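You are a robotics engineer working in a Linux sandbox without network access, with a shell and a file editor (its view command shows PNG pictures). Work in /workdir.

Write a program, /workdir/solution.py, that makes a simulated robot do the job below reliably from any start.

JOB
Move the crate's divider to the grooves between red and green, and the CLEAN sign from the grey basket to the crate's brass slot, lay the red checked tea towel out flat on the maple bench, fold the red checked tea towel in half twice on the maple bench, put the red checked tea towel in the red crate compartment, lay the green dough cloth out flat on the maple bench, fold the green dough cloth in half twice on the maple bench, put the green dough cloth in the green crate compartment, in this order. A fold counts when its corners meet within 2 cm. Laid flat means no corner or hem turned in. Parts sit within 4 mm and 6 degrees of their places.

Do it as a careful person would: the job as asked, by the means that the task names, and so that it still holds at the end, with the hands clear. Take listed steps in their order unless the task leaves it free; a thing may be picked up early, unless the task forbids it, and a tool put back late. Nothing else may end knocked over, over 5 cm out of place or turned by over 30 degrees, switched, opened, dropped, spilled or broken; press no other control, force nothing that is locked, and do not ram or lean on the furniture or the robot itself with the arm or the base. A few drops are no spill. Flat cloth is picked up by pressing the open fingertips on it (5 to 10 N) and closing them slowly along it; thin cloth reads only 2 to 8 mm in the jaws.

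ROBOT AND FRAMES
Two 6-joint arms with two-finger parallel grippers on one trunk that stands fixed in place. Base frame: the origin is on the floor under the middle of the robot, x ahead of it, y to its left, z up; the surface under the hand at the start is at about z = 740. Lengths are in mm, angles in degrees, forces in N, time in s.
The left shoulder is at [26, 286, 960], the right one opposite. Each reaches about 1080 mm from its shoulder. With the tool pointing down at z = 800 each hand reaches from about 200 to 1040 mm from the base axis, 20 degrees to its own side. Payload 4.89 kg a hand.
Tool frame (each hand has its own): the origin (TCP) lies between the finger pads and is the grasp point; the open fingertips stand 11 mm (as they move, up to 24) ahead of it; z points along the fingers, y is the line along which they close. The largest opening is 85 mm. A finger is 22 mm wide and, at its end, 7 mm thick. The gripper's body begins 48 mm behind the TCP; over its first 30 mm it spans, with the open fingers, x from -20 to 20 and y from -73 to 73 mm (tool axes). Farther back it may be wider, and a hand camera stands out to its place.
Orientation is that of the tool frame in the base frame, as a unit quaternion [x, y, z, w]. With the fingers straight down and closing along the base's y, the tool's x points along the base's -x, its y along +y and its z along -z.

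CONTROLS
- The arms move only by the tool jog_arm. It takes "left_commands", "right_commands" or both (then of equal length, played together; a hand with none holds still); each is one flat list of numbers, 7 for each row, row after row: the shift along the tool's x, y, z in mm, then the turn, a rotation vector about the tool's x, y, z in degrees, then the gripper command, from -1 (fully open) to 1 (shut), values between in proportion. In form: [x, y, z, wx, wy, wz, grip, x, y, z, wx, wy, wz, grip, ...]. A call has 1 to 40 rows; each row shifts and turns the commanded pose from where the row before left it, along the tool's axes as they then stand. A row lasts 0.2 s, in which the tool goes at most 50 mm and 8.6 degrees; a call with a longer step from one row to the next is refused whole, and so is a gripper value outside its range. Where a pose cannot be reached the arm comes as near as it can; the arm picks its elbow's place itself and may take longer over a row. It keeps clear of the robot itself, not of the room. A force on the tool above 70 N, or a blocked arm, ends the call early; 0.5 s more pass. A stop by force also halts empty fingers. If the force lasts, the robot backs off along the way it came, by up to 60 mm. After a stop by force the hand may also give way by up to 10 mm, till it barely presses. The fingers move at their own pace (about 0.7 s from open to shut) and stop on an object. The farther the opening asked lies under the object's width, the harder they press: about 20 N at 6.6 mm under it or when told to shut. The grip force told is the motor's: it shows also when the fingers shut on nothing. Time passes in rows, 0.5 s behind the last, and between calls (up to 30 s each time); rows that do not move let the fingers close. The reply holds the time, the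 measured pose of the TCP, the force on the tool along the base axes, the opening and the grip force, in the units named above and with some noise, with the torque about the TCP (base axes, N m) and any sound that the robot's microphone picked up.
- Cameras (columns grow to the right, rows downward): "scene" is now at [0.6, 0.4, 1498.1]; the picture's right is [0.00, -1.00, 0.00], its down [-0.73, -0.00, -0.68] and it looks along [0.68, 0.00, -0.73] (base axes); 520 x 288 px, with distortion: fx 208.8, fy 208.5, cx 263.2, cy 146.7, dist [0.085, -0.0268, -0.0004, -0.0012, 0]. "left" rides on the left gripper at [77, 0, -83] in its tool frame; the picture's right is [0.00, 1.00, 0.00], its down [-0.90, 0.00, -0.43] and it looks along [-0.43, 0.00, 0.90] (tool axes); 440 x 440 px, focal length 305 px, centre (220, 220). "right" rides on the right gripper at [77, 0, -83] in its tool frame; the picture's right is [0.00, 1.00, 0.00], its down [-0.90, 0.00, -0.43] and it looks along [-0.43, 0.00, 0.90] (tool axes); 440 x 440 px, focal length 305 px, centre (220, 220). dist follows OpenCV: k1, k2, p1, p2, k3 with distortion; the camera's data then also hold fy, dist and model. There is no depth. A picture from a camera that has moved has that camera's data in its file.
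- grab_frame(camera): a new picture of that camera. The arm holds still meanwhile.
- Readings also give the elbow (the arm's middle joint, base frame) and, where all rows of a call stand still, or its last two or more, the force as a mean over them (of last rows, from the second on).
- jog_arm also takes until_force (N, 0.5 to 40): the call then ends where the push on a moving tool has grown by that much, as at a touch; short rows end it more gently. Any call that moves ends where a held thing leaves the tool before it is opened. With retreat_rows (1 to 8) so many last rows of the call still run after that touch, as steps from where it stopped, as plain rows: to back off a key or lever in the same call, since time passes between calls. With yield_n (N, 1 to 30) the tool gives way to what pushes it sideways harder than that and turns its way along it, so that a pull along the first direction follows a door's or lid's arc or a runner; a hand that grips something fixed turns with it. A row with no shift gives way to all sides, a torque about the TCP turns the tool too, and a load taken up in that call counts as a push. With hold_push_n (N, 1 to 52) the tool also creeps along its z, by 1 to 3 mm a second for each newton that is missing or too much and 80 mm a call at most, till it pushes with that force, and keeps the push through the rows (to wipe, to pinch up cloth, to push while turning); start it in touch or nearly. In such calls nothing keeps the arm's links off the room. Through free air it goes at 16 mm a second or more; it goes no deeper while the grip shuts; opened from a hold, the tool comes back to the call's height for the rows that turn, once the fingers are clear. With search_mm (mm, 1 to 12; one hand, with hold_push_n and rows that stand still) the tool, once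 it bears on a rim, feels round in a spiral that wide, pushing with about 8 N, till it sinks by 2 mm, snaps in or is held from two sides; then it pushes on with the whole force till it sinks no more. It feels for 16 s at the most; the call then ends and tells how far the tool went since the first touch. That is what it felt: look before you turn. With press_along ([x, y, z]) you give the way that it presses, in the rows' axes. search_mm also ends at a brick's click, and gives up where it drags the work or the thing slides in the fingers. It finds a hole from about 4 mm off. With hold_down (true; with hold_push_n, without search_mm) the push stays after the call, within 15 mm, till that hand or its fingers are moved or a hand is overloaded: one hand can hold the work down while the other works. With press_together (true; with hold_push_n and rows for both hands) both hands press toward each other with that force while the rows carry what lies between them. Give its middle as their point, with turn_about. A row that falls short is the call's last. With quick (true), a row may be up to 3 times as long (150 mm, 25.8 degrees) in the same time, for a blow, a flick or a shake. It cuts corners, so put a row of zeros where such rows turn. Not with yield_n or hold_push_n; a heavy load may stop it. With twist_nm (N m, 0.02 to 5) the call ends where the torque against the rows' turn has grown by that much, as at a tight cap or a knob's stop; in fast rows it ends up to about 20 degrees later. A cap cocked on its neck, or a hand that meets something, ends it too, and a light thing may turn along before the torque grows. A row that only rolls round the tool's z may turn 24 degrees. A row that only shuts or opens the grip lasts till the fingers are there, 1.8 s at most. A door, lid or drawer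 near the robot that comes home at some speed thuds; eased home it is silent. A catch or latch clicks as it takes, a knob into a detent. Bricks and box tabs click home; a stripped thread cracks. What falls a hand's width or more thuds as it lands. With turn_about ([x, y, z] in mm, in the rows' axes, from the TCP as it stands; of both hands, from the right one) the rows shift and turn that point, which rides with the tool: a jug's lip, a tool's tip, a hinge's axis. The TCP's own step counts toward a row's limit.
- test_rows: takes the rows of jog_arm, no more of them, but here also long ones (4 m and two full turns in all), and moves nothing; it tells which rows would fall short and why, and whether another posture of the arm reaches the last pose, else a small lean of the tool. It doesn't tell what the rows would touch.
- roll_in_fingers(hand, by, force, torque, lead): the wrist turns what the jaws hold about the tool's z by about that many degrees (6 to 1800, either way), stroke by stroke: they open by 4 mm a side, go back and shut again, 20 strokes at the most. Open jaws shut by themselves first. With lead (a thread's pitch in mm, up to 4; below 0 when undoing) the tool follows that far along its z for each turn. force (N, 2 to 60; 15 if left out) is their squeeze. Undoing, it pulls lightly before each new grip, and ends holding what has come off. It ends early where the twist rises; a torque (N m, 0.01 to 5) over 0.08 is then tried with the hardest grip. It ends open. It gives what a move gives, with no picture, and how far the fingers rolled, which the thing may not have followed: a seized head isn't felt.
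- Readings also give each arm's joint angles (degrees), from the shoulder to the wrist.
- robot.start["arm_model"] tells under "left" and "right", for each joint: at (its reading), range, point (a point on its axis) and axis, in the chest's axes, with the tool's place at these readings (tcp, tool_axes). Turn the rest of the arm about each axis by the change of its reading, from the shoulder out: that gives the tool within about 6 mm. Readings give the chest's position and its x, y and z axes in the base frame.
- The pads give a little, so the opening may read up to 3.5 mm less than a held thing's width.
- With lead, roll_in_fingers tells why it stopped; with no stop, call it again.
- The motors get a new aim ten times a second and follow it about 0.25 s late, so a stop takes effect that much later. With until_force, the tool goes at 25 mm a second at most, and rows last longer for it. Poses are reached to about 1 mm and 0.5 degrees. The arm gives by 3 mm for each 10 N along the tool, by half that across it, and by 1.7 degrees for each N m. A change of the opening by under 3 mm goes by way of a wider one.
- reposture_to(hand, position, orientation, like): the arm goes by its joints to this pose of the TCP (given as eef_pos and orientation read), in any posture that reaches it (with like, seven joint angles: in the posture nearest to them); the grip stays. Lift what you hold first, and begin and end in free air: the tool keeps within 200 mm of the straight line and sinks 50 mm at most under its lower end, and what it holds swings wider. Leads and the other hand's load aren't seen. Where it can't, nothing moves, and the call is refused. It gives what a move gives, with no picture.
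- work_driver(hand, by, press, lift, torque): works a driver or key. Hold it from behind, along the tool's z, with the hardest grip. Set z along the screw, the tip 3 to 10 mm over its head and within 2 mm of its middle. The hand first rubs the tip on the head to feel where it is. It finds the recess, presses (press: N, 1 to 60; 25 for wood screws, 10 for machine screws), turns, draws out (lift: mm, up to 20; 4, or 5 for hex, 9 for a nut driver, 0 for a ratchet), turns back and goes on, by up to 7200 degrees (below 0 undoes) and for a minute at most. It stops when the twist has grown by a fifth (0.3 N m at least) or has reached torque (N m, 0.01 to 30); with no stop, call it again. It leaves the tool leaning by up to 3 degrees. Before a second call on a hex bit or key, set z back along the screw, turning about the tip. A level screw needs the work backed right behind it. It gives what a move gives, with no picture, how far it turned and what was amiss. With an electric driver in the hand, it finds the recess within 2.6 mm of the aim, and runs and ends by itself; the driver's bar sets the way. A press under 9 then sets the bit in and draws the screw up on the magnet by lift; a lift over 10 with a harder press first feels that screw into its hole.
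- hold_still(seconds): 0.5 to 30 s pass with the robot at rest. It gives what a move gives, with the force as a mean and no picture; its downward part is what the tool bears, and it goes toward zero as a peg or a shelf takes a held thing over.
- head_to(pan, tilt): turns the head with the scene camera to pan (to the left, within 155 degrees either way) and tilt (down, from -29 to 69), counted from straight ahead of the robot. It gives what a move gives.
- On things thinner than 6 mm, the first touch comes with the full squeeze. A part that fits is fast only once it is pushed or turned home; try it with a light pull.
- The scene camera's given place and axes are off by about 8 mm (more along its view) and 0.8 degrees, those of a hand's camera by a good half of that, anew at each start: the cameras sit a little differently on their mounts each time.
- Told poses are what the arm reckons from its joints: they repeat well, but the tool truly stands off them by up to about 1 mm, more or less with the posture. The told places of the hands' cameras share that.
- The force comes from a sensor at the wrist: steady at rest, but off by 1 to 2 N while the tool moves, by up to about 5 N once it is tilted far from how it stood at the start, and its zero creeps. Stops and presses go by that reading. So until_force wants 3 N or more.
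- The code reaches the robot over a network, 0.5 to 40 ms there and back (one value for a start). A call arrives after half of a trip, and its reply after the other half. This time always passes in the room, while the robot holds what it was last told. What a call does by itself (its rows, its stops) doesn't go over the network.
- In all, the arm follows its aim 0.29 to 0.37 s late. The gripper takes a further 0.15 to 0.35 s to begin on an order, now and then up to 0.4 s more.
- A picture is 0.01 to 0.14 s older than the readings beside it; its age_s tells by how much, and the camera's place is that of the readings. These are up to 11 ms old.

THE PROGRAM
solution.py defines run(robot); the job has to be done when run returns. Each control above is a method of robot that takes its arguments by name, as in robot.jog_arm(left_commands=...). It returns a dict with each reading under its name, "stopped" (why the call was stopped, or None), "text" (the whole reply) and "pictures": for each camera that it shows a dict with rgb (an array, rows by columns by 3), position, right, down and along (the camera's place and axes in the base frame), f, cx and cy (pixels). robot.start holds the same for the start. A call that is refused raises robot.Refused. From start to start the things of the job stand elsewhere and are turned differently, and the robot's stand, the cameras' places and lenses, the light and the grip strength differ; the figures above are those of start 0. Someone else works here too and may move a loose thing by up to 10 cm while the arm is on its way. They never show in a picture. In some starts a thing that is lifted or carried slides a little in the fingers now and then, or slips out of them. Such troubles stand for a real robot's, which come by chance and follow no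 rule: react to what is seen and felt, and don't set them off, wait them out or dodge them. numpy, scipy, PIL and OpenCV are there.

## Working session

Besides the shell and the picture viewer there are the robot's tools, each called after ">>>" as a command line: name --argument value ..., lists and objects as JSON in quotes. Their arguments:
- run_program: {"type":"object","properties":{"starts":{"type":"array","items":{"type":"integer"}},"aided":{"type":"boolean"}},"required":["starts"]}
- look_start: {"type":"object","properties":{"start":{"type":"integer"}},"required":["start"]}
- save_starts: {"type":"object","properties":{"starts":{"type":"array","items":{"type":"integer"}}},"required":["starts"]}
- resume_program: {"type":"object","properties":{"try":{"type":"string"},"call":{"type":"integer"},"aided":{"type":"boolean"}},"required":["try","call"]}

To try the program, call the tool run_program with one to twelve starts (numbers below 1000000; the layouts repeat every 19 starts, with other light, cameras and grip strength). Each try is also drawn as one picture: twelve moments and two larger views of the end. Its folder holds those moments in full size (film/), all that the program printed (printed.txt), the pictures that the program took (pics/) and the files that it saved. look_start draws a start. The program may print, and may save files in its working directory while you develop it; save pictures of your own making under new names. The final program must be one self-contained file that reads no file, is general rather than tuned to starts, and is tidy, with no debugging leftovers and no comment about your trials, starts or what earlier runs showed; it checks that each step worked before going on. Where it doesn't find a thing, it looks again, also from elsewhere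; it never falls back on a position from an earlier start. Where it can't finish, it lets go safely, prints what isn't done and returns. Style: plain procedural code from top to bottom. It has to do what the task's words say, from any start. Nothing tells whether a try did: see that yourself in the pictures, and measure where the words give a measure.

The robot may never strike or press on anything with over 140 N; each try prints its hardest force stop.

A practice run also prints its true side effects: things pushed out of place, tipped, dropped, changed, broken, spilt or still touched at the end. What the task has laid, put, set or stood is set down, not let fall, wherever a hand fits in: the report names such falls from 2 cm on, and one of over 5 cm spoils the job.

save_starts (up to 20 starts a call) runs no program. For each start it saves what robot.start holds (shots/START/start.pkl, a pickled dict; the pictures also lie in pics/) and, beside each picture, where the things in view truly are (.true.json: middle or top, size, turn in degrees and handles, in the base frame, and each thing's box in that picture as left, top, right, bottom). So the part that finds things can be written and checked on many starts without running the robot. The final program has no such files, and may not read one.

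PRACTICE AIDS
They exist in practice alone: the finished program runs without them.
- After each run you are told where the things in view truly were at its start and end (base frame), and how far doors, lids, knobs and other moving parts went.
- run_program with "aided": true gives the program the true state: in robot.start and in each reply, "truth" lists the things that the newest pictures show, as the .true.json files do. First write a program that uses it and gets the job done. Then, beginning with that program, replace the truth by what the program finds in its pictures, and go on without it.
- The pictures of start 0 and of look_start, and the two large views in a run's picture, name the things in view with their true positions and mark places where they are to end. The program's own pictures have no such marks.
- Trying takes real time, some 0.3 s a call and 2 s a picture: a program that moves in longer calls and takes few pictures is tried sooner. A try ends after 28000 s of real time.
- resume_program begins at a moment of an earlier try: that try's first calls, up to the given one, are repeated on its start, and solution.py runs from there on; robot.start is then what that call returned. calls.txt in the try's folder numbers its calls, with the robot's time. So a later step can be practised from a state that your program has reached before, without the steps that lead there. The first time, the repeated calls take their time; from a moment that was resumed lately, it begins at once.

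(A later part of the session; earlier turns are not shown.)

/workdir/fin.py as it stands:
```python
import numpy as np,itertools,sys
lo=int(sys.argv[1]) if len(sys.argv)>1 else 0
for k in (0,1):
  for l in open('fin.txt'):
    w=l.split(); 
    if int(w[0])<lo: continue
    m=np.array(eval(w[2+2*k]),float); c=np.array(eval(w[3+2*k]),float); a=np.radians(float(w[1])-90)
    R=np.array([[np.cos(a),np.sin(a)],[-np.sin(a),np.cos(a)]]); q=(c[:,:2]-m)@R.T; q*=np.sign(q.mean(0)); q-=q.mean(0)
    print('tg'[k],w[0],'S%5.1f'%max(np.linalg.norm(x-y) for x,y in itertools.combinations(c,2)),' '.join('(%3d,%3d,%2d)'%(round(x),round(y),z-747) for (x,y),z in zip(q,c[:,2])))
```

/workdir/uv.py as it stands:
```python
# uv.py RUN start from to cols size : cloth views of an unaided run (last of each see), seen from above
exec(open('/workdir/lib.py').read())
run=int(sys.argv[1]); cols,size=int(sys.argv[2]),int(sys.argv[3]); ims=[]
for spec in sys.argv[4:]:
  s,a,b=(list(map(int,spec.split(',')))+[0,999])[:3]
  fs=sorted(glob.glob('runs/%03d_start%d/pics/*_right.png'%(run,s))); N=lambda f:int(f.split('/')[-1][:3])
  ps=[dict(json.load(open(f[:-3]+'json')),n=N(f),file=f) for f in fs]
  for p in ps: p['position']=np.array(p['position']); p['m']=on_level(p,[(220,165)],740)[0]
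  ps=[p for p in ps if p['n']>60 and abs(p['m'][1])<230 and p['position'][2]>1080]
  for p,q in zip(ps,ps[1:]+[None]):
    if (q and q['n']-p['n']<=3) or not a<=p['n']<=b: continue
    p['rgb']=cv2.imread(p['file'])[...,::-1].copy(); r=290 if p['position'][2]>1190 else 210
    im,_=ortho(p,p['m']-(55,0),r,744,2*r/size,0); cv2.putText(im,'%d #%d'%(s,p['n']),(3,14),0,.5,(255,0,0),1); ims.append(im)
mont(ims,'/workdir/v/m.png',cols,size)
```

View /workdir/v/m2.png

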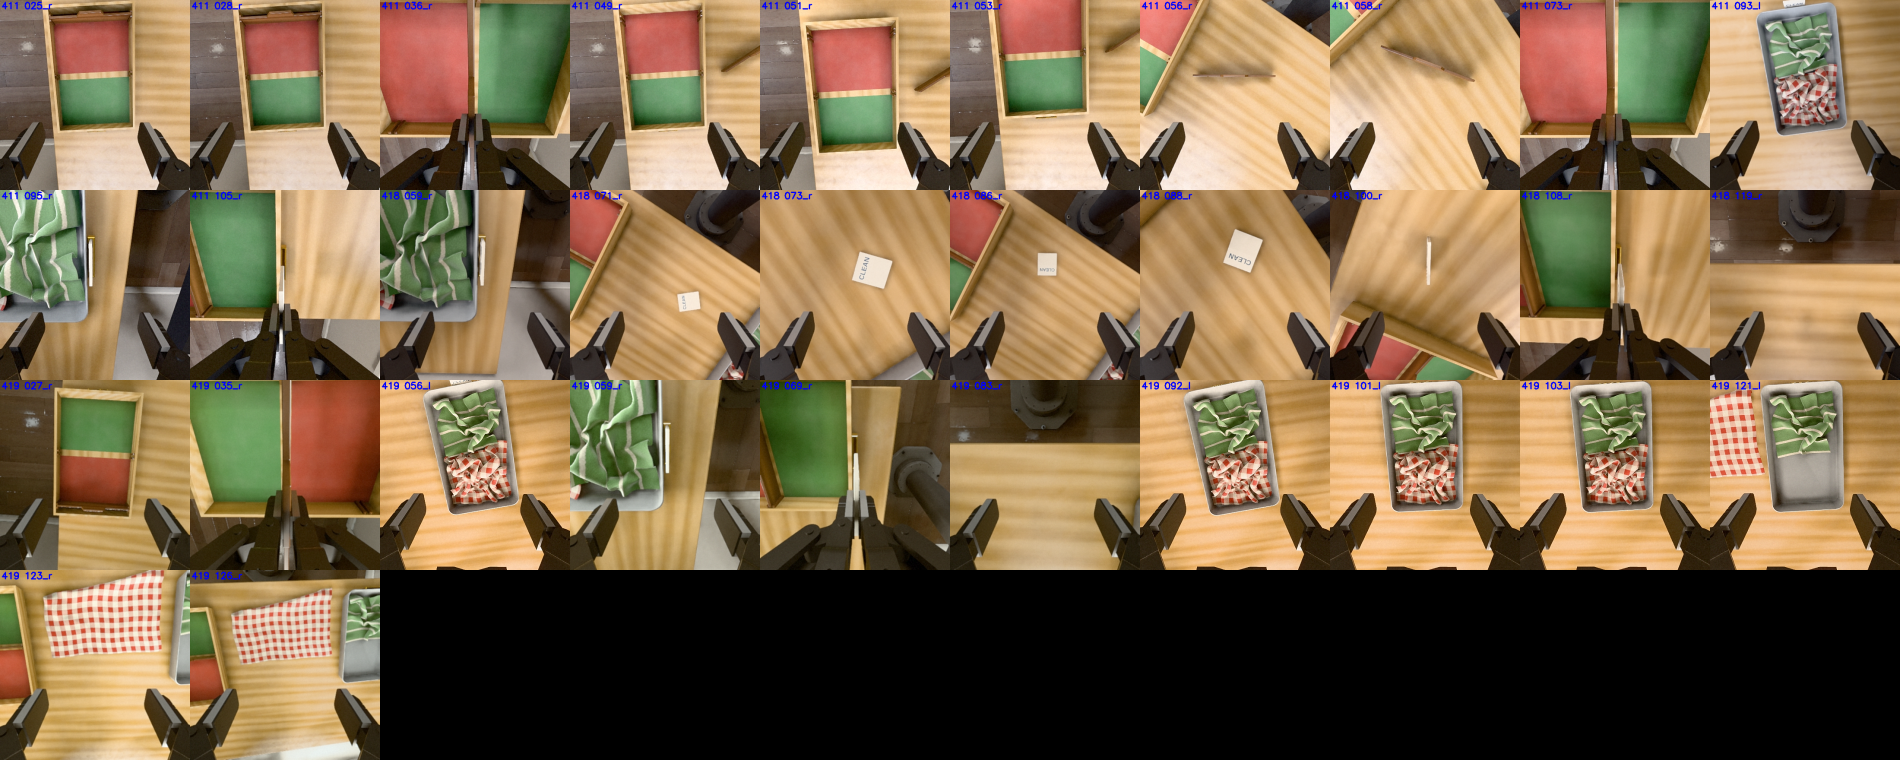

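View /workdir/v/m.png

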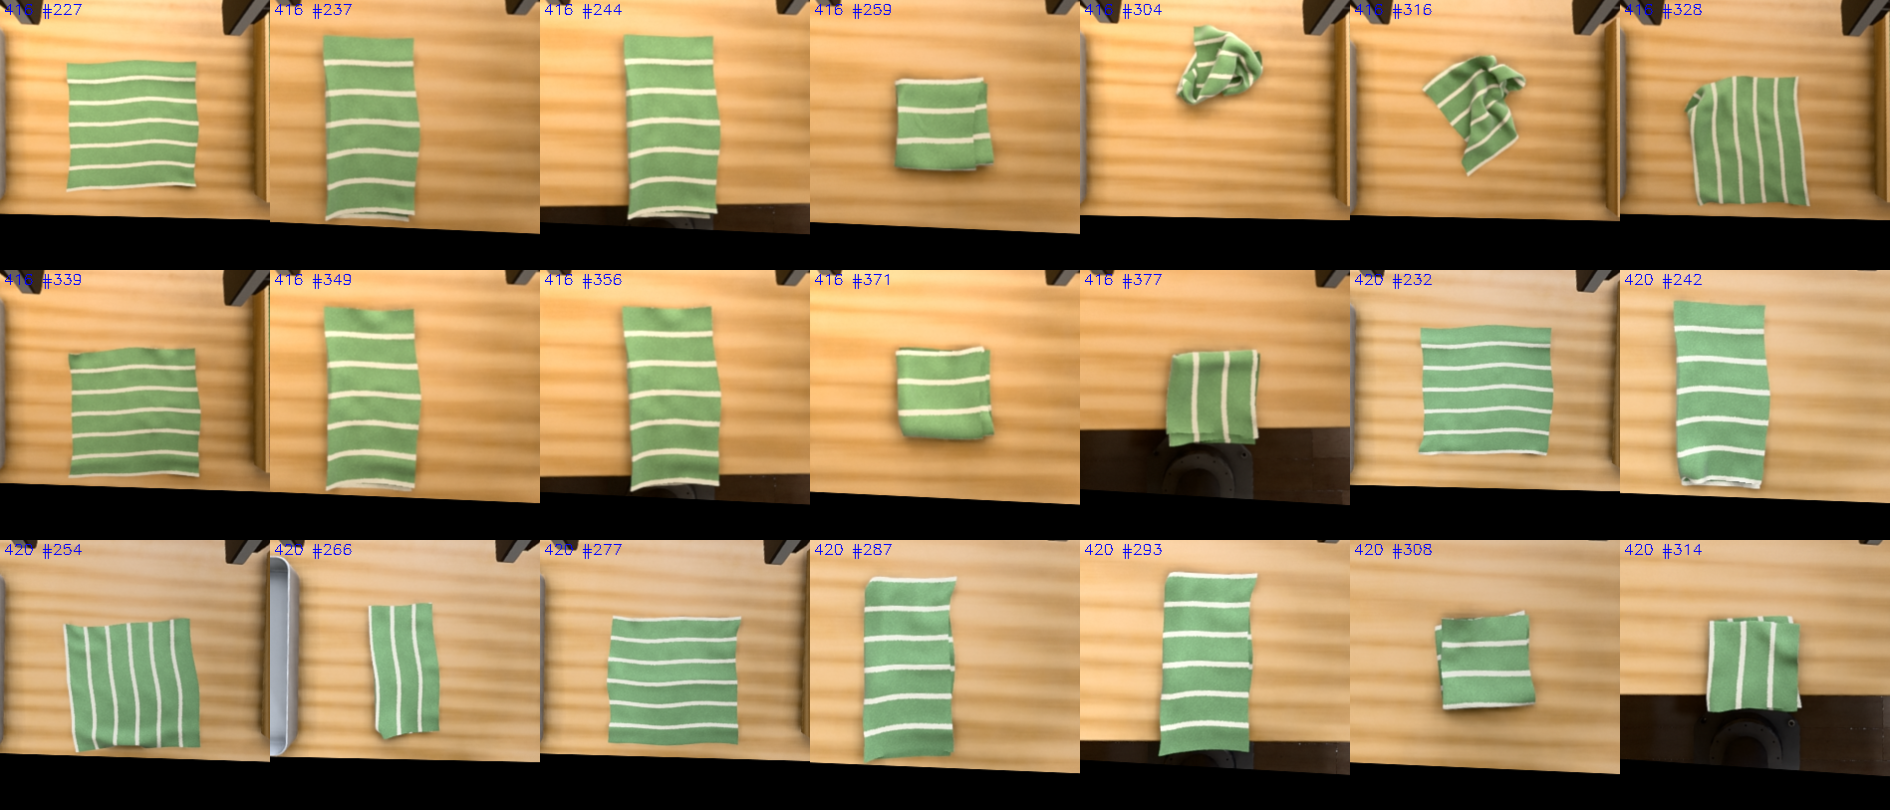

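>>> run_program --starts '[422,423,424,425,426,427,428,429,430,431,432,433]'

```text
start 422: the program ran to its end; ended at 592 s after 257 calls; force stops 0; side effects: none; picture: runs/081_start422/film.png
truly, at the start (base frame, mm): linen crate middle [749.0, -103.0, 765.0], turned -85.0 degrees; crate divider middle [916.0, -89.0, 779.0], turned -85.0 degrees; clean sign middle [426.0, 514.0, 781.0], turned -92.0 degrees; red checked tea towel middle [707.0, 504.0, 759.0], its own corners [[809.0, 609.0, 746.0], [614.0, 618.0, 768.0], [632.0, 398.0, 747.0], [790.0, 394.0, 749.0]], 32% lying open; maple bench top [810.0, 190.0, 740.0], turned 90.0 degrees; red crate compartment top [847.0, -94.0, 746.0], turned -85.0 degrees; green dough cloth middle [535.0, 511.0, 758.0], its own corners [[614.0, 590.0, 767.0], [444.0, 609.0, 753.0], [439.0, 415.0, 745.0], [625.0, 412.0, 745.0]], 46% lying open; green crate compartment top [650.0, -111.0, 746.0], turned -85.0 degrees; grey wash basket middle [618.0, 507.0, 767.0], turned -92.0 degrees
truly, at the end (base frame, mm): linen crate middle [748.0, -105.0, 765.0], turned -86.0 degrees; crate divider middle [741.0, -107.0, 779.0], turned -86.0 degrees; clean sign middle [554.0, -121.0, 781.0], turned -86.0 degrees; red checked tea towel middle [848.0, -101.0, 751.0], its own corners [[923.0, -199.0, 747.0], [913.0, -198.0, 753.0], [916.0, -203.0, 751.0], [920.0, -201.0, 750.0]], 26% lying open; maple bench top [810.0, 190.0, 740.0], turned 90.0 degrees; red crate compartment top [846.0, -97.0, 746.0], turned -86.0 degrees; green dough cloth middle [657.0, -116.0, 751.0], its own corners [[723.0, -185.0, 755.0], [724.0, -177.0, 747.0], [724.0, -181.0, 749.0], [724.0, -176.0, 751.0]], 27% lying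 open; green crate compartment top [649.0, -113.0, 746.0], turned -86.0 degrees; grey wash basket middle [618.0, 508.0, 767.0], turned -92.0 degrees

start 423: the program ran to its end; ended at 631 s after 265 calls; force stops 0; side effects: none; picture: runs/081_start423/film.png
truly, at the start (base frame, mm): linen crate middle [684.0, -294.0, 765.0], turned 127.0 degrees; crate divider middle [550.0, -394.0, 779.0], turned 127.0 degrees; clean sign middle [390.0, 407.0, 781.0], turned -92.0 degrees; red checked tea towel middle [671.0, 397.0, 759.0], its own corners [[774.0, 502.0, 746.0], [578.0, 511.0, 768.0], [597.0, 291.0, 747.0], [754.0, 287.0, 749.0]], 32% lying open; maple bench top [760.0, 140.0, 740.0], turned 90.0 degrees; red crate compartment top [605.0, -353.0, 746.0], turned 127.0 degrees; green dough cloth middle [499.0, 404.0, 758.0], its own corners [[579.0, 484.0, 768.0], [408.0, 502.0, 753.0], [403.0, 308.0, 745.0], [589.0, 305.0, 745.0]], 46% lying open; green crate compartment top [764.0, -234.0, 746.0], turned 127.0 degrees; grey wash basket middle [583.0, 400.0, 767.0], turned -92.0 degrees
truly, at the end (base frame, mm): linen crate middle [675.0, -295.0, 765.0], turned 124.0 degrees; crate divider middle [680.0, -290.0, 779.0], turned 124.0 degrees; clean sign middle [837.0, -186.0, 781.0], turned 124.0 degrees; red checked tea towel middle [605.0, -340.0, 751.0], its own corners [[714.0, -388.0, 747.0], [710.0, -393.0, 754.0], [718.0, -400.0, 752.0], [714.0, -392.0, 750.0]], 27% lying open; maple bench top [760.0, 140.0, 740.0], turned 90.0 degrees; red crate compartment top [594.0, -350.0, 746.0], turned 124.0 degrees; green dough cloth middle [766.0, -238.0, 751.0], its own corners [[855.0, -264.0, 753.0], [855.0, -258.0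, 747.0], [857.0, -262.0, 748.0], [854.0, -257.0, 750.0]], 28% lying open; green crate compartment top [758.0, -239.0, 746.0], turned 124.0 degrees; grey wash basket middle [580.0, 400.0, 767.0], turned -92.0 degrees

start 424: the program ran to its end; ended at 678 s after 275 calls; force stops 0; side effects: none; picture: runs/081_start424/film.png
truly, at the start (base frame, mm): linen crate middle [594.0, -353.0, 765.0], turned 48.0 degrees; crate divider middle [470.0, -240.0, 779.0], turned 48.0 degrees; clean sign middle [336.0, 366.0, 781.0], turned -89.0 degrees; red checked tea towel middle [617.0, 372.0, 759.0], its own corners [[713.0, 483.0, 746.0], [518.0, 481.0, 768.0], [549.0, 262.0, 747.0], [707.0, 267.0, 749.0]], 32% lying open; maple bench top [710.0, 90.0, 740.0], turned 90.0 degrees; red crate compartment top [521.0, -287.0, 746.0], turned 48.0 degrees; green dough cloth middle [445.0, 369.0, 758.0], its own corners [[519.0, 453.0, 768.0], [349.0, 462.0, 753.0], [355.0, 268.0, 745.0], [540.0, 275.0, 745.0]], 46% lying open; green crate compartment top [668.0, -420.0, 746.0], turned 48.0 degrees; grey wash basket middle [529.0, 370.0, 767.0], turned -89.0 degrees
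truly, at the end (base frame, mm): linen crate middle [602.0, -358.0, 765.0], turned 51.0 degrees; crate divider middle [608.0, -361.0, 779.0], turned 51.0 degrees; clean sign middle [752.0, -482.0, 781.0], turned 51.0 degrees; red checked tea towel middle [534.0, -302.0, 751.0], its own corners [[517.0, -422.0, 747.0], [516.0, -419.0, 752.0], [513.0, -423.0, 750.0], [514.0, -424.0, 749.0]], 26% lying open; maple bench top [710.0, 90.0, 740.0], turned 90.0 degrees; red crate compartment top [526.0, -295.0, 746.0], turned 51.0 degrees; green dough cloth middle [679.0, -427.0, 752.0], its own corners [[674.0, -522.0, 754.0], [678.0, -519.0, 747.0], [676.0, -520.0, 749.0], [682.0, -517.0, 750.0]], 27% lying open; green crate compartment top [679.0, -421.0, 746.0], turned 51.0 degrees; grey wash basket middle [530.0, 370.0, 767.0], turned -89.0 degrees

start 425: the program ran to its end; ended at 614 s after 262 calls; force stops 0; side effects: none; picture: runs/081_start425/film.png
truly, at the start (base frame, mm): linen crate middle [923.0, -213.0, 765.0], turned 121.0 degrees; crate divider middle [780.0, -300.0, 779.0], turned 121.0 degrees; clean sign middle [485.0, 516.0, 781.0], turned -100.0 degrees; red checked tea towel middle [761.0, 465.0, 759.0], its own corners [[878.0, 553.0, 746.0], [686.0, 591.0, 768.0], [672.0, 371.0, 747.0], [828.0, 344.0, 749.0]], 33% lying open; maple bench top [860.0, 140.0, 740.0], turned 90.0 degrees; red crate compartment top [839.0, -264.0, 746.0], turned 121.0 degrees; green dough cloth middle [593.0, 497.0, 758.0], its own corners [[684.0, 564.0, 766.0], [517.0, 607.0, 753.0], [484.0, 416.0, 745.0], [667.0, 385.0, 745.0]], 46% lying open; green crate compartment top [1008.0, -162.0, 746.0], turned 121.0 degrees; grey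 wash basket middle [675.0, 481.0, 767.0], turned -100.0 degrees
truly, at the end (base frame, mm): linen crate middle [926.0, -215.0, 765.0], turned 126.0 degrees; crate divider middle [930.0, -211.0, 779.0], turned 125.0 degrees; clean sign middle [1084.0, -103.0, 781.0], turned 125.0 degrees; red checked tea towel middle [856.0, -260.0, 751.0], its own corners [[969.0, -312.0, 747.0], [959.0, -313.0, 754.0], [966.0, -314.0, 752.0], [967.0, -315.0, 750.0]], 26% lying open; maple bench top [860.0, 140.0, 740.0], turned 90.0 degrees; red crate compartment top [845.0, -273.0, 746.0], turned 126.0 degrees; green dough cloth middle [1010.0, -155.0, 751.0], its own corners [[1099.0, -182.0, 754.0], [1096.0, -183.0, 747.0], [1098.0, -186.0, 749.0], [1097.0, -176.0, 750.0]], 28% lying open; green crate compartment top [1007.0, -157.0, 746.0], turned 126.0 degrees

start 426: the program ran to its end; ended at 589 s after 259 calls; force stops 0; side effects: none; picture: runs/081_start426/film.png
truly, at the start (base frame, mm): linen crate middle [578.0, -307.0, 765.0], turned 105.0 degrees; crate divider middle [416.0, -349.0, 779.0], turned 105.0 degrees; clean sign middle [376.0, 369.0, 781.0], turned -93.0 degrees; red checked tea towel middle [657.0, 354.0, 759.0], its own corners [[762.0, 457.0, 746.0], [566.0, 470.0, 768.0], [581.0, 250.0, 747.0], [739.0, 243.0, 749.0]], 32% lying open; maple bench top [760.0, 90.0, 740.0], turned 90.0 degrees; red crate compartment top [482.0, -332.0, 746.0], turned 105.0 degrees; green dough cloth middle [486.0, 364.0, 758.0], its own corners [[567.0, 443.0, 766.0], [396.0, 464.0, 753.0], [388.0, 270.0, 745.0], [574.0, 264.0, 745.0]], 46% lying open; green crate compartment top [674.0, -282.0, 746.0], turned 105.0 degrees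; grey wash basket middle [569.0, 359.0, 767.0], turned -93.0 degrees
truly, at the end (base frame, mm): linen crate middle [578.0, -307.0, 765.0], turned 104.0 degrees; crate divider middle [584.0, -304.0, 779.0], turned 104.0 degrees; clean sign middle [767.0, -259.0, 781.0], turned 104.0 degrees; red checked tea towel middle [496.0, -322.0, 752.0], its own corners [[583.0, -407.0, 747.0], [578.0, -404.0, 758.0], [582.0, -413.0, 753.0], [585.0, -410.0, 749.0]], 27% lying open; maple bench top [760.0, 90.0, 740.0], turned 90.0 degrees; red crate compartment top [482.0, -332.0, 746.0], turned 104.0 degrees; green dough cloth middle [679.0, -275.0, 752.0], its own corners [[752.0, -325.0, 752.0], [752.0, -321.0, 747.0], [755.0, -331.0, 748.0], [755.0, -326.0, 750.0]], 28% lying open; green crate compartment top [674.0, -282.0, 746.0], turned 104.0 degrees; grey wash basket middle [569.0, 360.0, 767.0], turned -93.0 degrees

start 427: the program ran to its end; ended at 763 s after 290 calls; force stops 0; side effects: none; picture: runs/081_start427/film.png
truly, at the start (base frame, mm): linen crate middle [706.0, -254.0, 765.0], turned 87.0 degrees; crate divider middle [538.0, -246.0, 779.0], turned 87.0 degrees; clean sign middle [490.0, 505.0, 781.0], turned -95.0 degrees; red checked tea towel middle [770.0, 482.0, 759.0], its own corners [[877.0, 582.0, 746.0], [682.0, 600.0, 768.0], [691.0, 380.0, 747.0], [848.0, 369.0, 749.0]], 32% lying open; maple bench top [860.0, 190.0, 740.0], turned 90.0 degrees; red crate compartment top [607.0, -249.0, 746.0], turned 87.0 degrees; green dough cloth middle [598.0, 497.0, 758.0], its own corners [[682.0, 573.0, 766.0], [512.0, 599.0, 753.0], [498.0, 405.0, 745.0], [684.0, 394.0, 745.0]], 46% lying open; green crate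 compartment top [805.0, -258.0, 746.0], turned 87.0 degrees; grey wash basket middle [682.0, 489.0, 767.0], turned -95.0 degrees
truly, at the end (base frame, mm): linen crate middle [707.0, -256.0, 765.0], turned 88.0 degrees; crate divider middle [713.0, -257.0, 779.0], turned 88.0 degrees; clean sign middle [901.0, -264.0, 781.0], turned 88.0 degrees; red checked tea towel middle [619.0, -255.0, 751.0], its own corners [[682.0, -361.0, 747.0], [673.0, -361.0, 753.0], [676.0, -364.0, 750.0], [679.0, -360.0, 749.0]], 26% lying open; maple bench top [860.0, 190.0, 740.0], turned 90.0 degrees; red crate compartment top [608.0, -252.0, 746.0], turned 88.0 degrees; green dough cloth middle [807.0, -263.0, 752.0], its own corners [[864.0, -338.0, 752.0], [861.0, -338.0, 747.0], [861.0, -341.0, 749.0], [864.0, -329.0, 750.0]], 28% lying open; green crate compartment top [806.0, -260.0, 746.0], turned 88.0 degrees

start 428: the program ran to its end; ended at 1283 s after 447 calls; force stops 0; side effects: none; picture: runs/081_start428/film.png
truly, at the start (base frame, mm): linen crate middle [685.0, -289.0, 765.0], turned 82.0 degrees; crate divider middle [519.0, -266.0, 779.0], turned 82.0 degrees; clean sign middle [431.0, 454.0, 781.0], turned -96.0 degrees; red checked tea towel middle [710.0, 423.0, 759.0], its own corners [[820.0, 520.0, 746.0], [626.0, 544.0, 768.0], [628.0, 323.0, 747.0], [785.0, 307.0, 749.0]], 32% lying open; maple bench top [810.0, 140.0, 740.0], turned 90.0 degrees; red crate compartment top [587.0, -275.0, 746.0], turned 82.0 degrees; green dough cloth middle [539.0, 443.0, 758.0], its own corners [[623.0, 516.0, 769.0], [456.0, 548.0, 753.0], [437.0, 355.0, 745.0], [622.0, 337.0, 745.0]], 47% lying open; green crate compartment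 top [783.0, -303.0, 746.0], turned 82.0 degrees; grey wash basket middle [623.0, 433.0, 767.0], turned -96.0 degrees
truly, at the end (base frame, mm): linen crate middle [687.0, -289.0, 765.0], turned 82.0 degrees; crate divider middle [693.0, -290.0, 779.0], turned 82.0 degrees; clean sign middle [880.0, -317.0, 781.0], turned 82.0 degrees; red checked tea towel middle [604.0, -276.0, 752.0], its own corners [[652.0, -393.0, 747.0], [642.0, -385.0, 757.0], [645.0, -392.0, 751.0], [633.0, -372.0, 750.0]], 26% lying open; maple bench top [810.0, 140.0, 740.0], turned 90.0 degrees; red crate compartment top [589.0, -276.0, 746.0], turned 82.0 degrees; green dough cloth middle [788.0, -304.0, 751.0], its own corners [[838.0, -385.0, 752.0], [834.0, -385.0, 747.0], [834.0, -387.0, 749.0], [838.0, -379.0, 750.0]], 28% lying open; green crate compartment top [785.0, -303.0, 746.0], turned 82.0 degrees; grey wash basket middle [622.0, 433.0, 767.0], turned -96.0 degrees

start 429: the program ran to its end; ended at 666 s after 280 calls; force stops 0; side effects: none; picture: runs/081_start429/film.png
truly, at the start (base frame, mm): linen crate middle [943.0, -299.0, 765.0], turned -144.0 degrees; crate divider middle [1042.0, -434.0, 779.0], turned -144.0 degrees; clean sign middle [434.0, 453.0, 781.0], turned -100.0 degrees; red checked tea towel middle [710.0, 403.0, 759.0], its own corners [[827.0, 493.0, 746.0], [634.0, 530.0, 768.0], [622.0, 309.0, 747.0], [777.0, 283.0, 749.0]], 33% lying open; maple bench top [810.0, 90.0, 740.0], turned 90.0 degrees; red crate compartment top [1001.0, -379.0, 746.0], turned -144.0 degrees; green dough cloth middle [541.0, 435.0, 758.0], its own corners [[632.0, 502.0, 766.0], [465.0, 545.0, 753.0], [433.0, 353.0, 745.0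], [616.0, 324.0, 745.0]], 46% lying open; green crate compartment top [884.0, -219.0, 746.0], turned -144.0 degrees; grey wash basket middle [623.0, 419.0, 767.0], turned -100.0 degrees
truly, at the end (base frame, mm): linen crate middle [941.0, -299.0, 765.0], turned -144.0 degrees; crate divider middle [936.0, -295.0, 779.0], turned -144.0 degrees; clean sign middle [826.0, -143.0, 781.0], turned -144.0 degrees; red checked tea towel middle [1004.0, -383.0, 751.0], its own corners [[959.0, -497.0, 747.0], [955.0, -491.0, 754.0], [954.0, -496.0, 753.0], [958.0, -497.0, 751.0]], 27% lying open; maple bench top [810.0, 90.0, 740.0], turned 90.0 degrees; red crate compartment top [1000.0, -379.0, 746.0], turned -144.0 degrees; green dough cloth middle [885.0, -230.0, 751.0], its own corners [[862.0, -322.0, 755.0], [864.0, -319.0, 747.0], [862.0, -321.0, 749.0], [867.0, -318.0, 750.0]], 27% lying open; green crate compartment top [882.0, -219.0, 746.0], turned -144.0 degrees; grey wash basket middle [621.0, 418.0, 767.0], turned -99.0 degrees
truly, parts that move: second window handle turns from 0 (shut) to 90 (open) degrees: 0 at the start, 0 to 0 on the way, 0 at the end

start 430: the program ran to its end; ended at 632 s after 273 calls; force stops 0; side effects: none; picture: runs/081_start430/film.png
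truly, at the start (base frame, mm): linen crate middle [649.0, -293.0, 765.0], turned 174.0 degrees; crate divider middle [631.0, -459.0, 779.0], turned 174.0 degrees; clean sign middle [339.0, 385.0, 781.0], turned -89.0 degrees; red checked tea towel middle [620.0, 389.0, 759.0], its own corners [[717.0, 498.0, 746.0], [522.0, 498.0, 768.0], [551.0, 280.0, 747.0], [709.0, 283.0, 749.0]], 32% lying open; maple bench top [710.0, 90.0, 740.0], turned 90.0 degrees; red crate compartment top [639.0, -391.0, 746.0], turned 174.0 degrees; green dough cloth middle [448.0, 388.0, 758.0], its own corners [[524.0, 471.0, 767.0], [353.0, 481.0, 753.0], [357.0, 287.0, 745.0], [543.0, 293.0, 745.0]], 46% lying open; green crate compartment top [659.0, -194.0, 746.0], turned 174.0 degrees; grey wash basket middle [532.0, 388.0, 767.0], turned -89.0 degrees
truly, at the end (base frame, mm): linen crate middle [649.0, -292.0, 765.0], turned 179.0 degrees; crate divider middle [649.0, -285.0, 779.0], turned 178.0 degrees; clean sign middle [655.0, -97.0, 781.0], turned 178.0 degrees; red checked tea towel middle [642.0, -371.0, 751.0], its own corners [[751.0, -315.0, 747.0], [746.0, -322.0, 756.0], [753.0, -314.0, 751.0], [754.0, -314.0, 749.0]], 27% lying open; maple bench top [710.0, 90.0, 740.0], turned 90.0 degrees; red crate compartment top [647.0, -391.0, 746.0], turned 179.0 degrees; green dough cloth middle [648.0, -186.0, 752.0], its own corners [[719.0, -128.0, 753.0], [721.0, -132.0, 747.0], [726.0, -131.0, 749.0], [720.0, -129.0, 750.0]], 27% lying open; green crate compartment top [652.0, -193.0, 746.0], turned 179.0 degrees; grey wash basket middle [532.0, 387.0, 767.0], turned -90.0 degrees

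start 431: the program ran to its end; ended at 1649 s after 612 calls; force stops 0; side effects: none; picture: runs/081_start431/film.png
truly, at the start (base frame, mm): linen crate middle [796.0, -393.0, 765.0], turned -151.0 degrees; crate divider middle [877.0, -540.0, 779.0], turned -151.0 degrees; clean sign middle [440.0, 290.0, 781.0], turned -79.0 degrees; red checked tea towel middle [716.0, 342.0, 759.0], its own corners [[793.0, 467.0, 746.0], [601.0, 433.0, 768.0], [667.0, 223.0, 747.0], [822.0, 254.0, 749.0]], 32% lying open; maple bench top [810.0, -10.0, 740.0], turned 90.0 degrees; red crate compartment top [844.0, -480.0, 746.0], turned -151.0 degrees; green dough cloth middle [547.0, 312.0, 758.0], its own corners [[607.0, 407.0, 767.0], [437.0, 387.0, 753.0], [475.0, 197.0, 745.0], [657.0, 234.0, 745.0]], 46% lying open; green crate compartment top [748.0, -306.0, 746.0], turned -151.0 degrees; grey wash basket middle [629.0, 326.0, 767.0], turned -79.0 degrees
truly, at the end (base frame, mm): linen crate middle [797.0, -395.0, 765.0], turned -150.0 degrees; crate divider middle [793.0, -389.0, 779.0], turned -150.0 degrees; clean sign middle [700.0, -225.0, 781.0], turned -150.0 degrees; red checked tea towel middle [853.0, -486.0, 751.0], its own corners [[789.0, -589.0, 747.0], [789.0, -582.0, 754.0], [786.0, -590.0, 752.0], [785.0, -591.0, 750.0]], 27% lying open; maple bench top [810.0, -10.0, 740.0], turned 90.0 degrees; red crate compartment top [846.0, -480.0, 746.0], turned -150.0 degrees; green dough cloth middle [751.0, -314.0, 751.0], its own corners [[728.0, -409.0, 754.0], [731.0, -400.0, 751.0], [728.0, -396.0, 767.0], [732.0, -397.0, 759.0]], 28% lying open; green crate compartment top [748.0, -308.0, 746.0], turned -150.0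 degrees; grey wash basket middle [630.0, 326.0, 767.0], turned -80.0 degrees

start 432: the program ran to its end; ended at 608 s after 270 calls; force stops 0; side effects: none; picture: runs/081_start432/film.png
truly, at the start (base frame, mm): linen crate middle [710.0, -444.0, 765.0], turned 124.0 degrees; crate divider middle [572.0, -538.0, 779.0], turned 124.0 degrees; clean sign middle [434.0, 292.0, 781.0], turned -84.0 degrees; red checked tea towel middle [714.0, 320.0, 759.0], its own corners [[801.0, 438.0, 746.0], [606.0, 421.0, 768.0], [654.0, 205.0, 747.0], [811.0, 223.0, 749.0]], 33% lying open; maple bench top [810.0, -10.0, 740.0], turned 90.0 degrees; red crate compartment top [629.0, -499.0, 746.0], turned 124.0 degrees; green dough cloth middle [542.0, 304.0, 758.0], its own corners [[610.0, 394.0, 767.0], [439.0, 389.0, 753.0], [460.0, 196.0, 745.0], [645.0, 218.0, 745.0]], 46% lying open; green crate compartment top [792.0, -388.0, 746.0], turned 124.0 degrees; grey wash basket middle [626.0, 311.0, 767.0], turned -84.0 degrees
truly, at the end (base frame, mm): linen crate middle [707.0, -444.0, 765.0], turned 123.0 degrees; crate divider middle [712.0, -440.0, 779.0], turned 123.0 degrees; clean sign middle [872.0, -339.0, 781.0], turned 123.0 degrees; red checked tea towel middle [641.0, -489.0, 751.0], its own corners [[751.0, -545.0, 747.0], [746.0, -541.0, 753.0], [748.0, -547.0, 752.0], [752.0, -545.0, 751.0]], 27% lying open; maple bench top [810.0, -10.0, 740.0], turned 90.0 degrees; red crate compartment top [624.0, -498.0, 746.0], turned 123.0 degrees; green dough cloth middle [796.0, -388.0, 752.0], its own corners [[885.0, -416.0, 752.0], [884.0, -412.0, 747.0], [887.0, -416.0, 749.0], [882.0, -410.0, 750.0]], 28% lying open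; green crate compartment top [791.0, -391.0, 746.0], turned 123.0 degrees; grey wash basket middle [625.0, 311.0, 767.0], turned -84.0 degrees

start 433: the program ran to its end; ended at 637 s after 277 calls; force stops 0; side effects: none; picture: runs/081_start433/film.png
truly, at the start (base frame, mm): linen crate middle [879.0, -377.0, 765.0], turned 10.0 degrees; crate divider middle [850.0, -212.0, 779.0], turned 10.0 degrees; clean sign middle [531.0, 363.0, 781.0], turned -86.0 degrees; red checked tea towel middle [812.0, 384.0, 759.0], its own corners [[902.0, 500.0, 746.0], [707.0, 487.0, 768.0], [750.0, 271.0, 747.0], [907.0, 284.0, 749.0]], 32% lying open; maple bench top [910.0, 90.0, 740.0], turned 90.0 degrees; red crate compartment top [862.0, -280.0, 746.0], turned 10.0 degrees; green dough cloth middle [640.0, 372.0, 758.0], its own corners [[711.0, 460.0, 767.0], [539.0, 460.0, 753.0], [556.0, 266.0, 745.0], [741.0, 284.0, 745.0]], 46% lying open; green crate compartment top [896.0, -475.0, 746.0], turned 10.0 degrees; grey wash basket middle [724.0, 378.0, 767.0], turned -86.0 degrees
truly, at the end (base frame, mm): linen crate middle [871.0, -370.0, 765.0], turned 8.0 degrees; crate divider middle [872.0, -376.0, 779.0], turned 8.0 degrees; clean sign middle [897.0, -563.0, 781.0], turned 8.0 degrees; red checked tea towel middle [860.0, -285.0, 751.0], its own corners [[766.0, -361.0, 747.0], [765.0, -357.0, 753.0], [760.0, -362.0, 750.0], [762.0, -360.0, 749.0]], 26% lying open; maple bench top [910.0, 90.0, 740.0], turned 90.0 degrees; red crate compartment top [858.0, -273.0, 746.0], turned 8.0 degrees; green dough cloth middle [882.0, -474.0, 752.0], its own corners [[819.0, -538.0, 752.0], [824.0, -542.0, 747.0], [818.0,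 -544.0, 749.0], [821.0, -542.0, 750.0]], 27% lying open; green crate compartment top [884.0, -469.0, 746.0], turned 8.0 degrees
```

```bash
cd /workdir && cat >> fin.txt <<'E'
422 -86 [848,-101] [[923,-199,747],[913,-198,753],[916,-203,751],[920,-201,750]] [657,-116] [[723,-185,755],[724,-177,747],[724,-181,749],[724,-176,751]]
423 124 [605,-340] [[714,-388,747],[710,-393,754],[718,-400,752],[714,-392,750]] [766,-238] [[855,-264,753],[855,-258,747],[857,-262,748],[854,-257,750]]
424 51 [534,-302] [[517,-422,747],[516,-419,752],[513,-423,750],[514,-424,749]] [679,-427] [[674,-522,754],[678,-519,747],[676,-520,749],[682,-517,750]]
425 126 [856,-260] [[969,-312,747],[959,-313,754],[966,-314,752],[967,-315,750]] [1010,-155] [[1099,-182,754],[1096,-183,747],[1098,-186,749],[1097,-176,750]]
426 104 [496,-322] [[583,-407,747],[578,-404,758],[582,-413,753],[585,-410,749]] [679,-275] [[752,-325,752],[752,-321,747],[755,-331,748],[755,-326,750]]
427 88 [619,-255] [[682,-361,747],[673,-361,753],[676,-364,750],[679,-360,749]] [807,-263] [[864,-338,752],[861,-338,747],[861,-341,749],[864,-329,750]]
428 82 [604,-276] [[652,-393,747],[642,-385,757],[645,-392,751],[633,-372,750]] [788,-304] [[838,-385,752],[834,-385,747],[834,-387,749],[838,-379,750]]
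429 -144 [1004,-383] [[959,-497,747],[955,-491,754],[954,-496,753],[958,-497,751]] [885,-230] [[862,-322,755],[864,-319,747],[862,-321,749],[867,-318,750]]
430 179 [642,-371] [[751,-315,747],[746,-322,756],[753,-314,751],[754,-314,749]] [648,-186] [[719,-128,753],[721,-132,747],[726,-131,749],[720,-129,750]]
431 -150 [853,-486] [[789,-589,747],[789,-582,754],[786,-590,752],[785,-591,750]] [751,-314] [[728,-409,754],[731,-400,751],[728,-396,767],[732,-397,759]]
432 123 [641,-489] [[751,-545,747],[746,-541,753],[748,-547,752],[752,-545,751]] [796,-388] [[885,-416,752],[884,-412,747],[887,-416,749],[882,-410,750]]
433 8 [860,-285] [[766,-361,747],[765,-357,753],[760,-362,750],[762,-360,749]] [882,-474] [[819,-538,752],[824,-542,747],[818,-544,749],[821,-542,750]]
E
python3 fin.py 422 | cut -c1-12 | tr '\n' ';'; cat runs/081_*/printed.txt; python3 uv.py 81 9 212 428,60,440 && cp v/m.png v/m2.png;  python3 uv.py 81 9 212 431,60,999
```

```text
t 422 S 11.7;t 423 S 13.6;t 424 S  6.2;t 425 S 12.2;t 426 S 12.9;t 427 S 10.8;t 428 S 28.5;t 429 S 10.0;t 430 S 13.3;t 431 S 10.6;t 432 S  8.8;t 433 S  7.7;g 422 S 11.4;g 423 S  8.5;g 424 S 10.2;g 425 S 10.1;g 426 S 10.5;g 427 S 12.4;g 428 S  9.0;g 429 S  8.8;g 430 S  8.6;g 431 S 18.4;g 432 S  7.9;g 433 S  8.1;
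```

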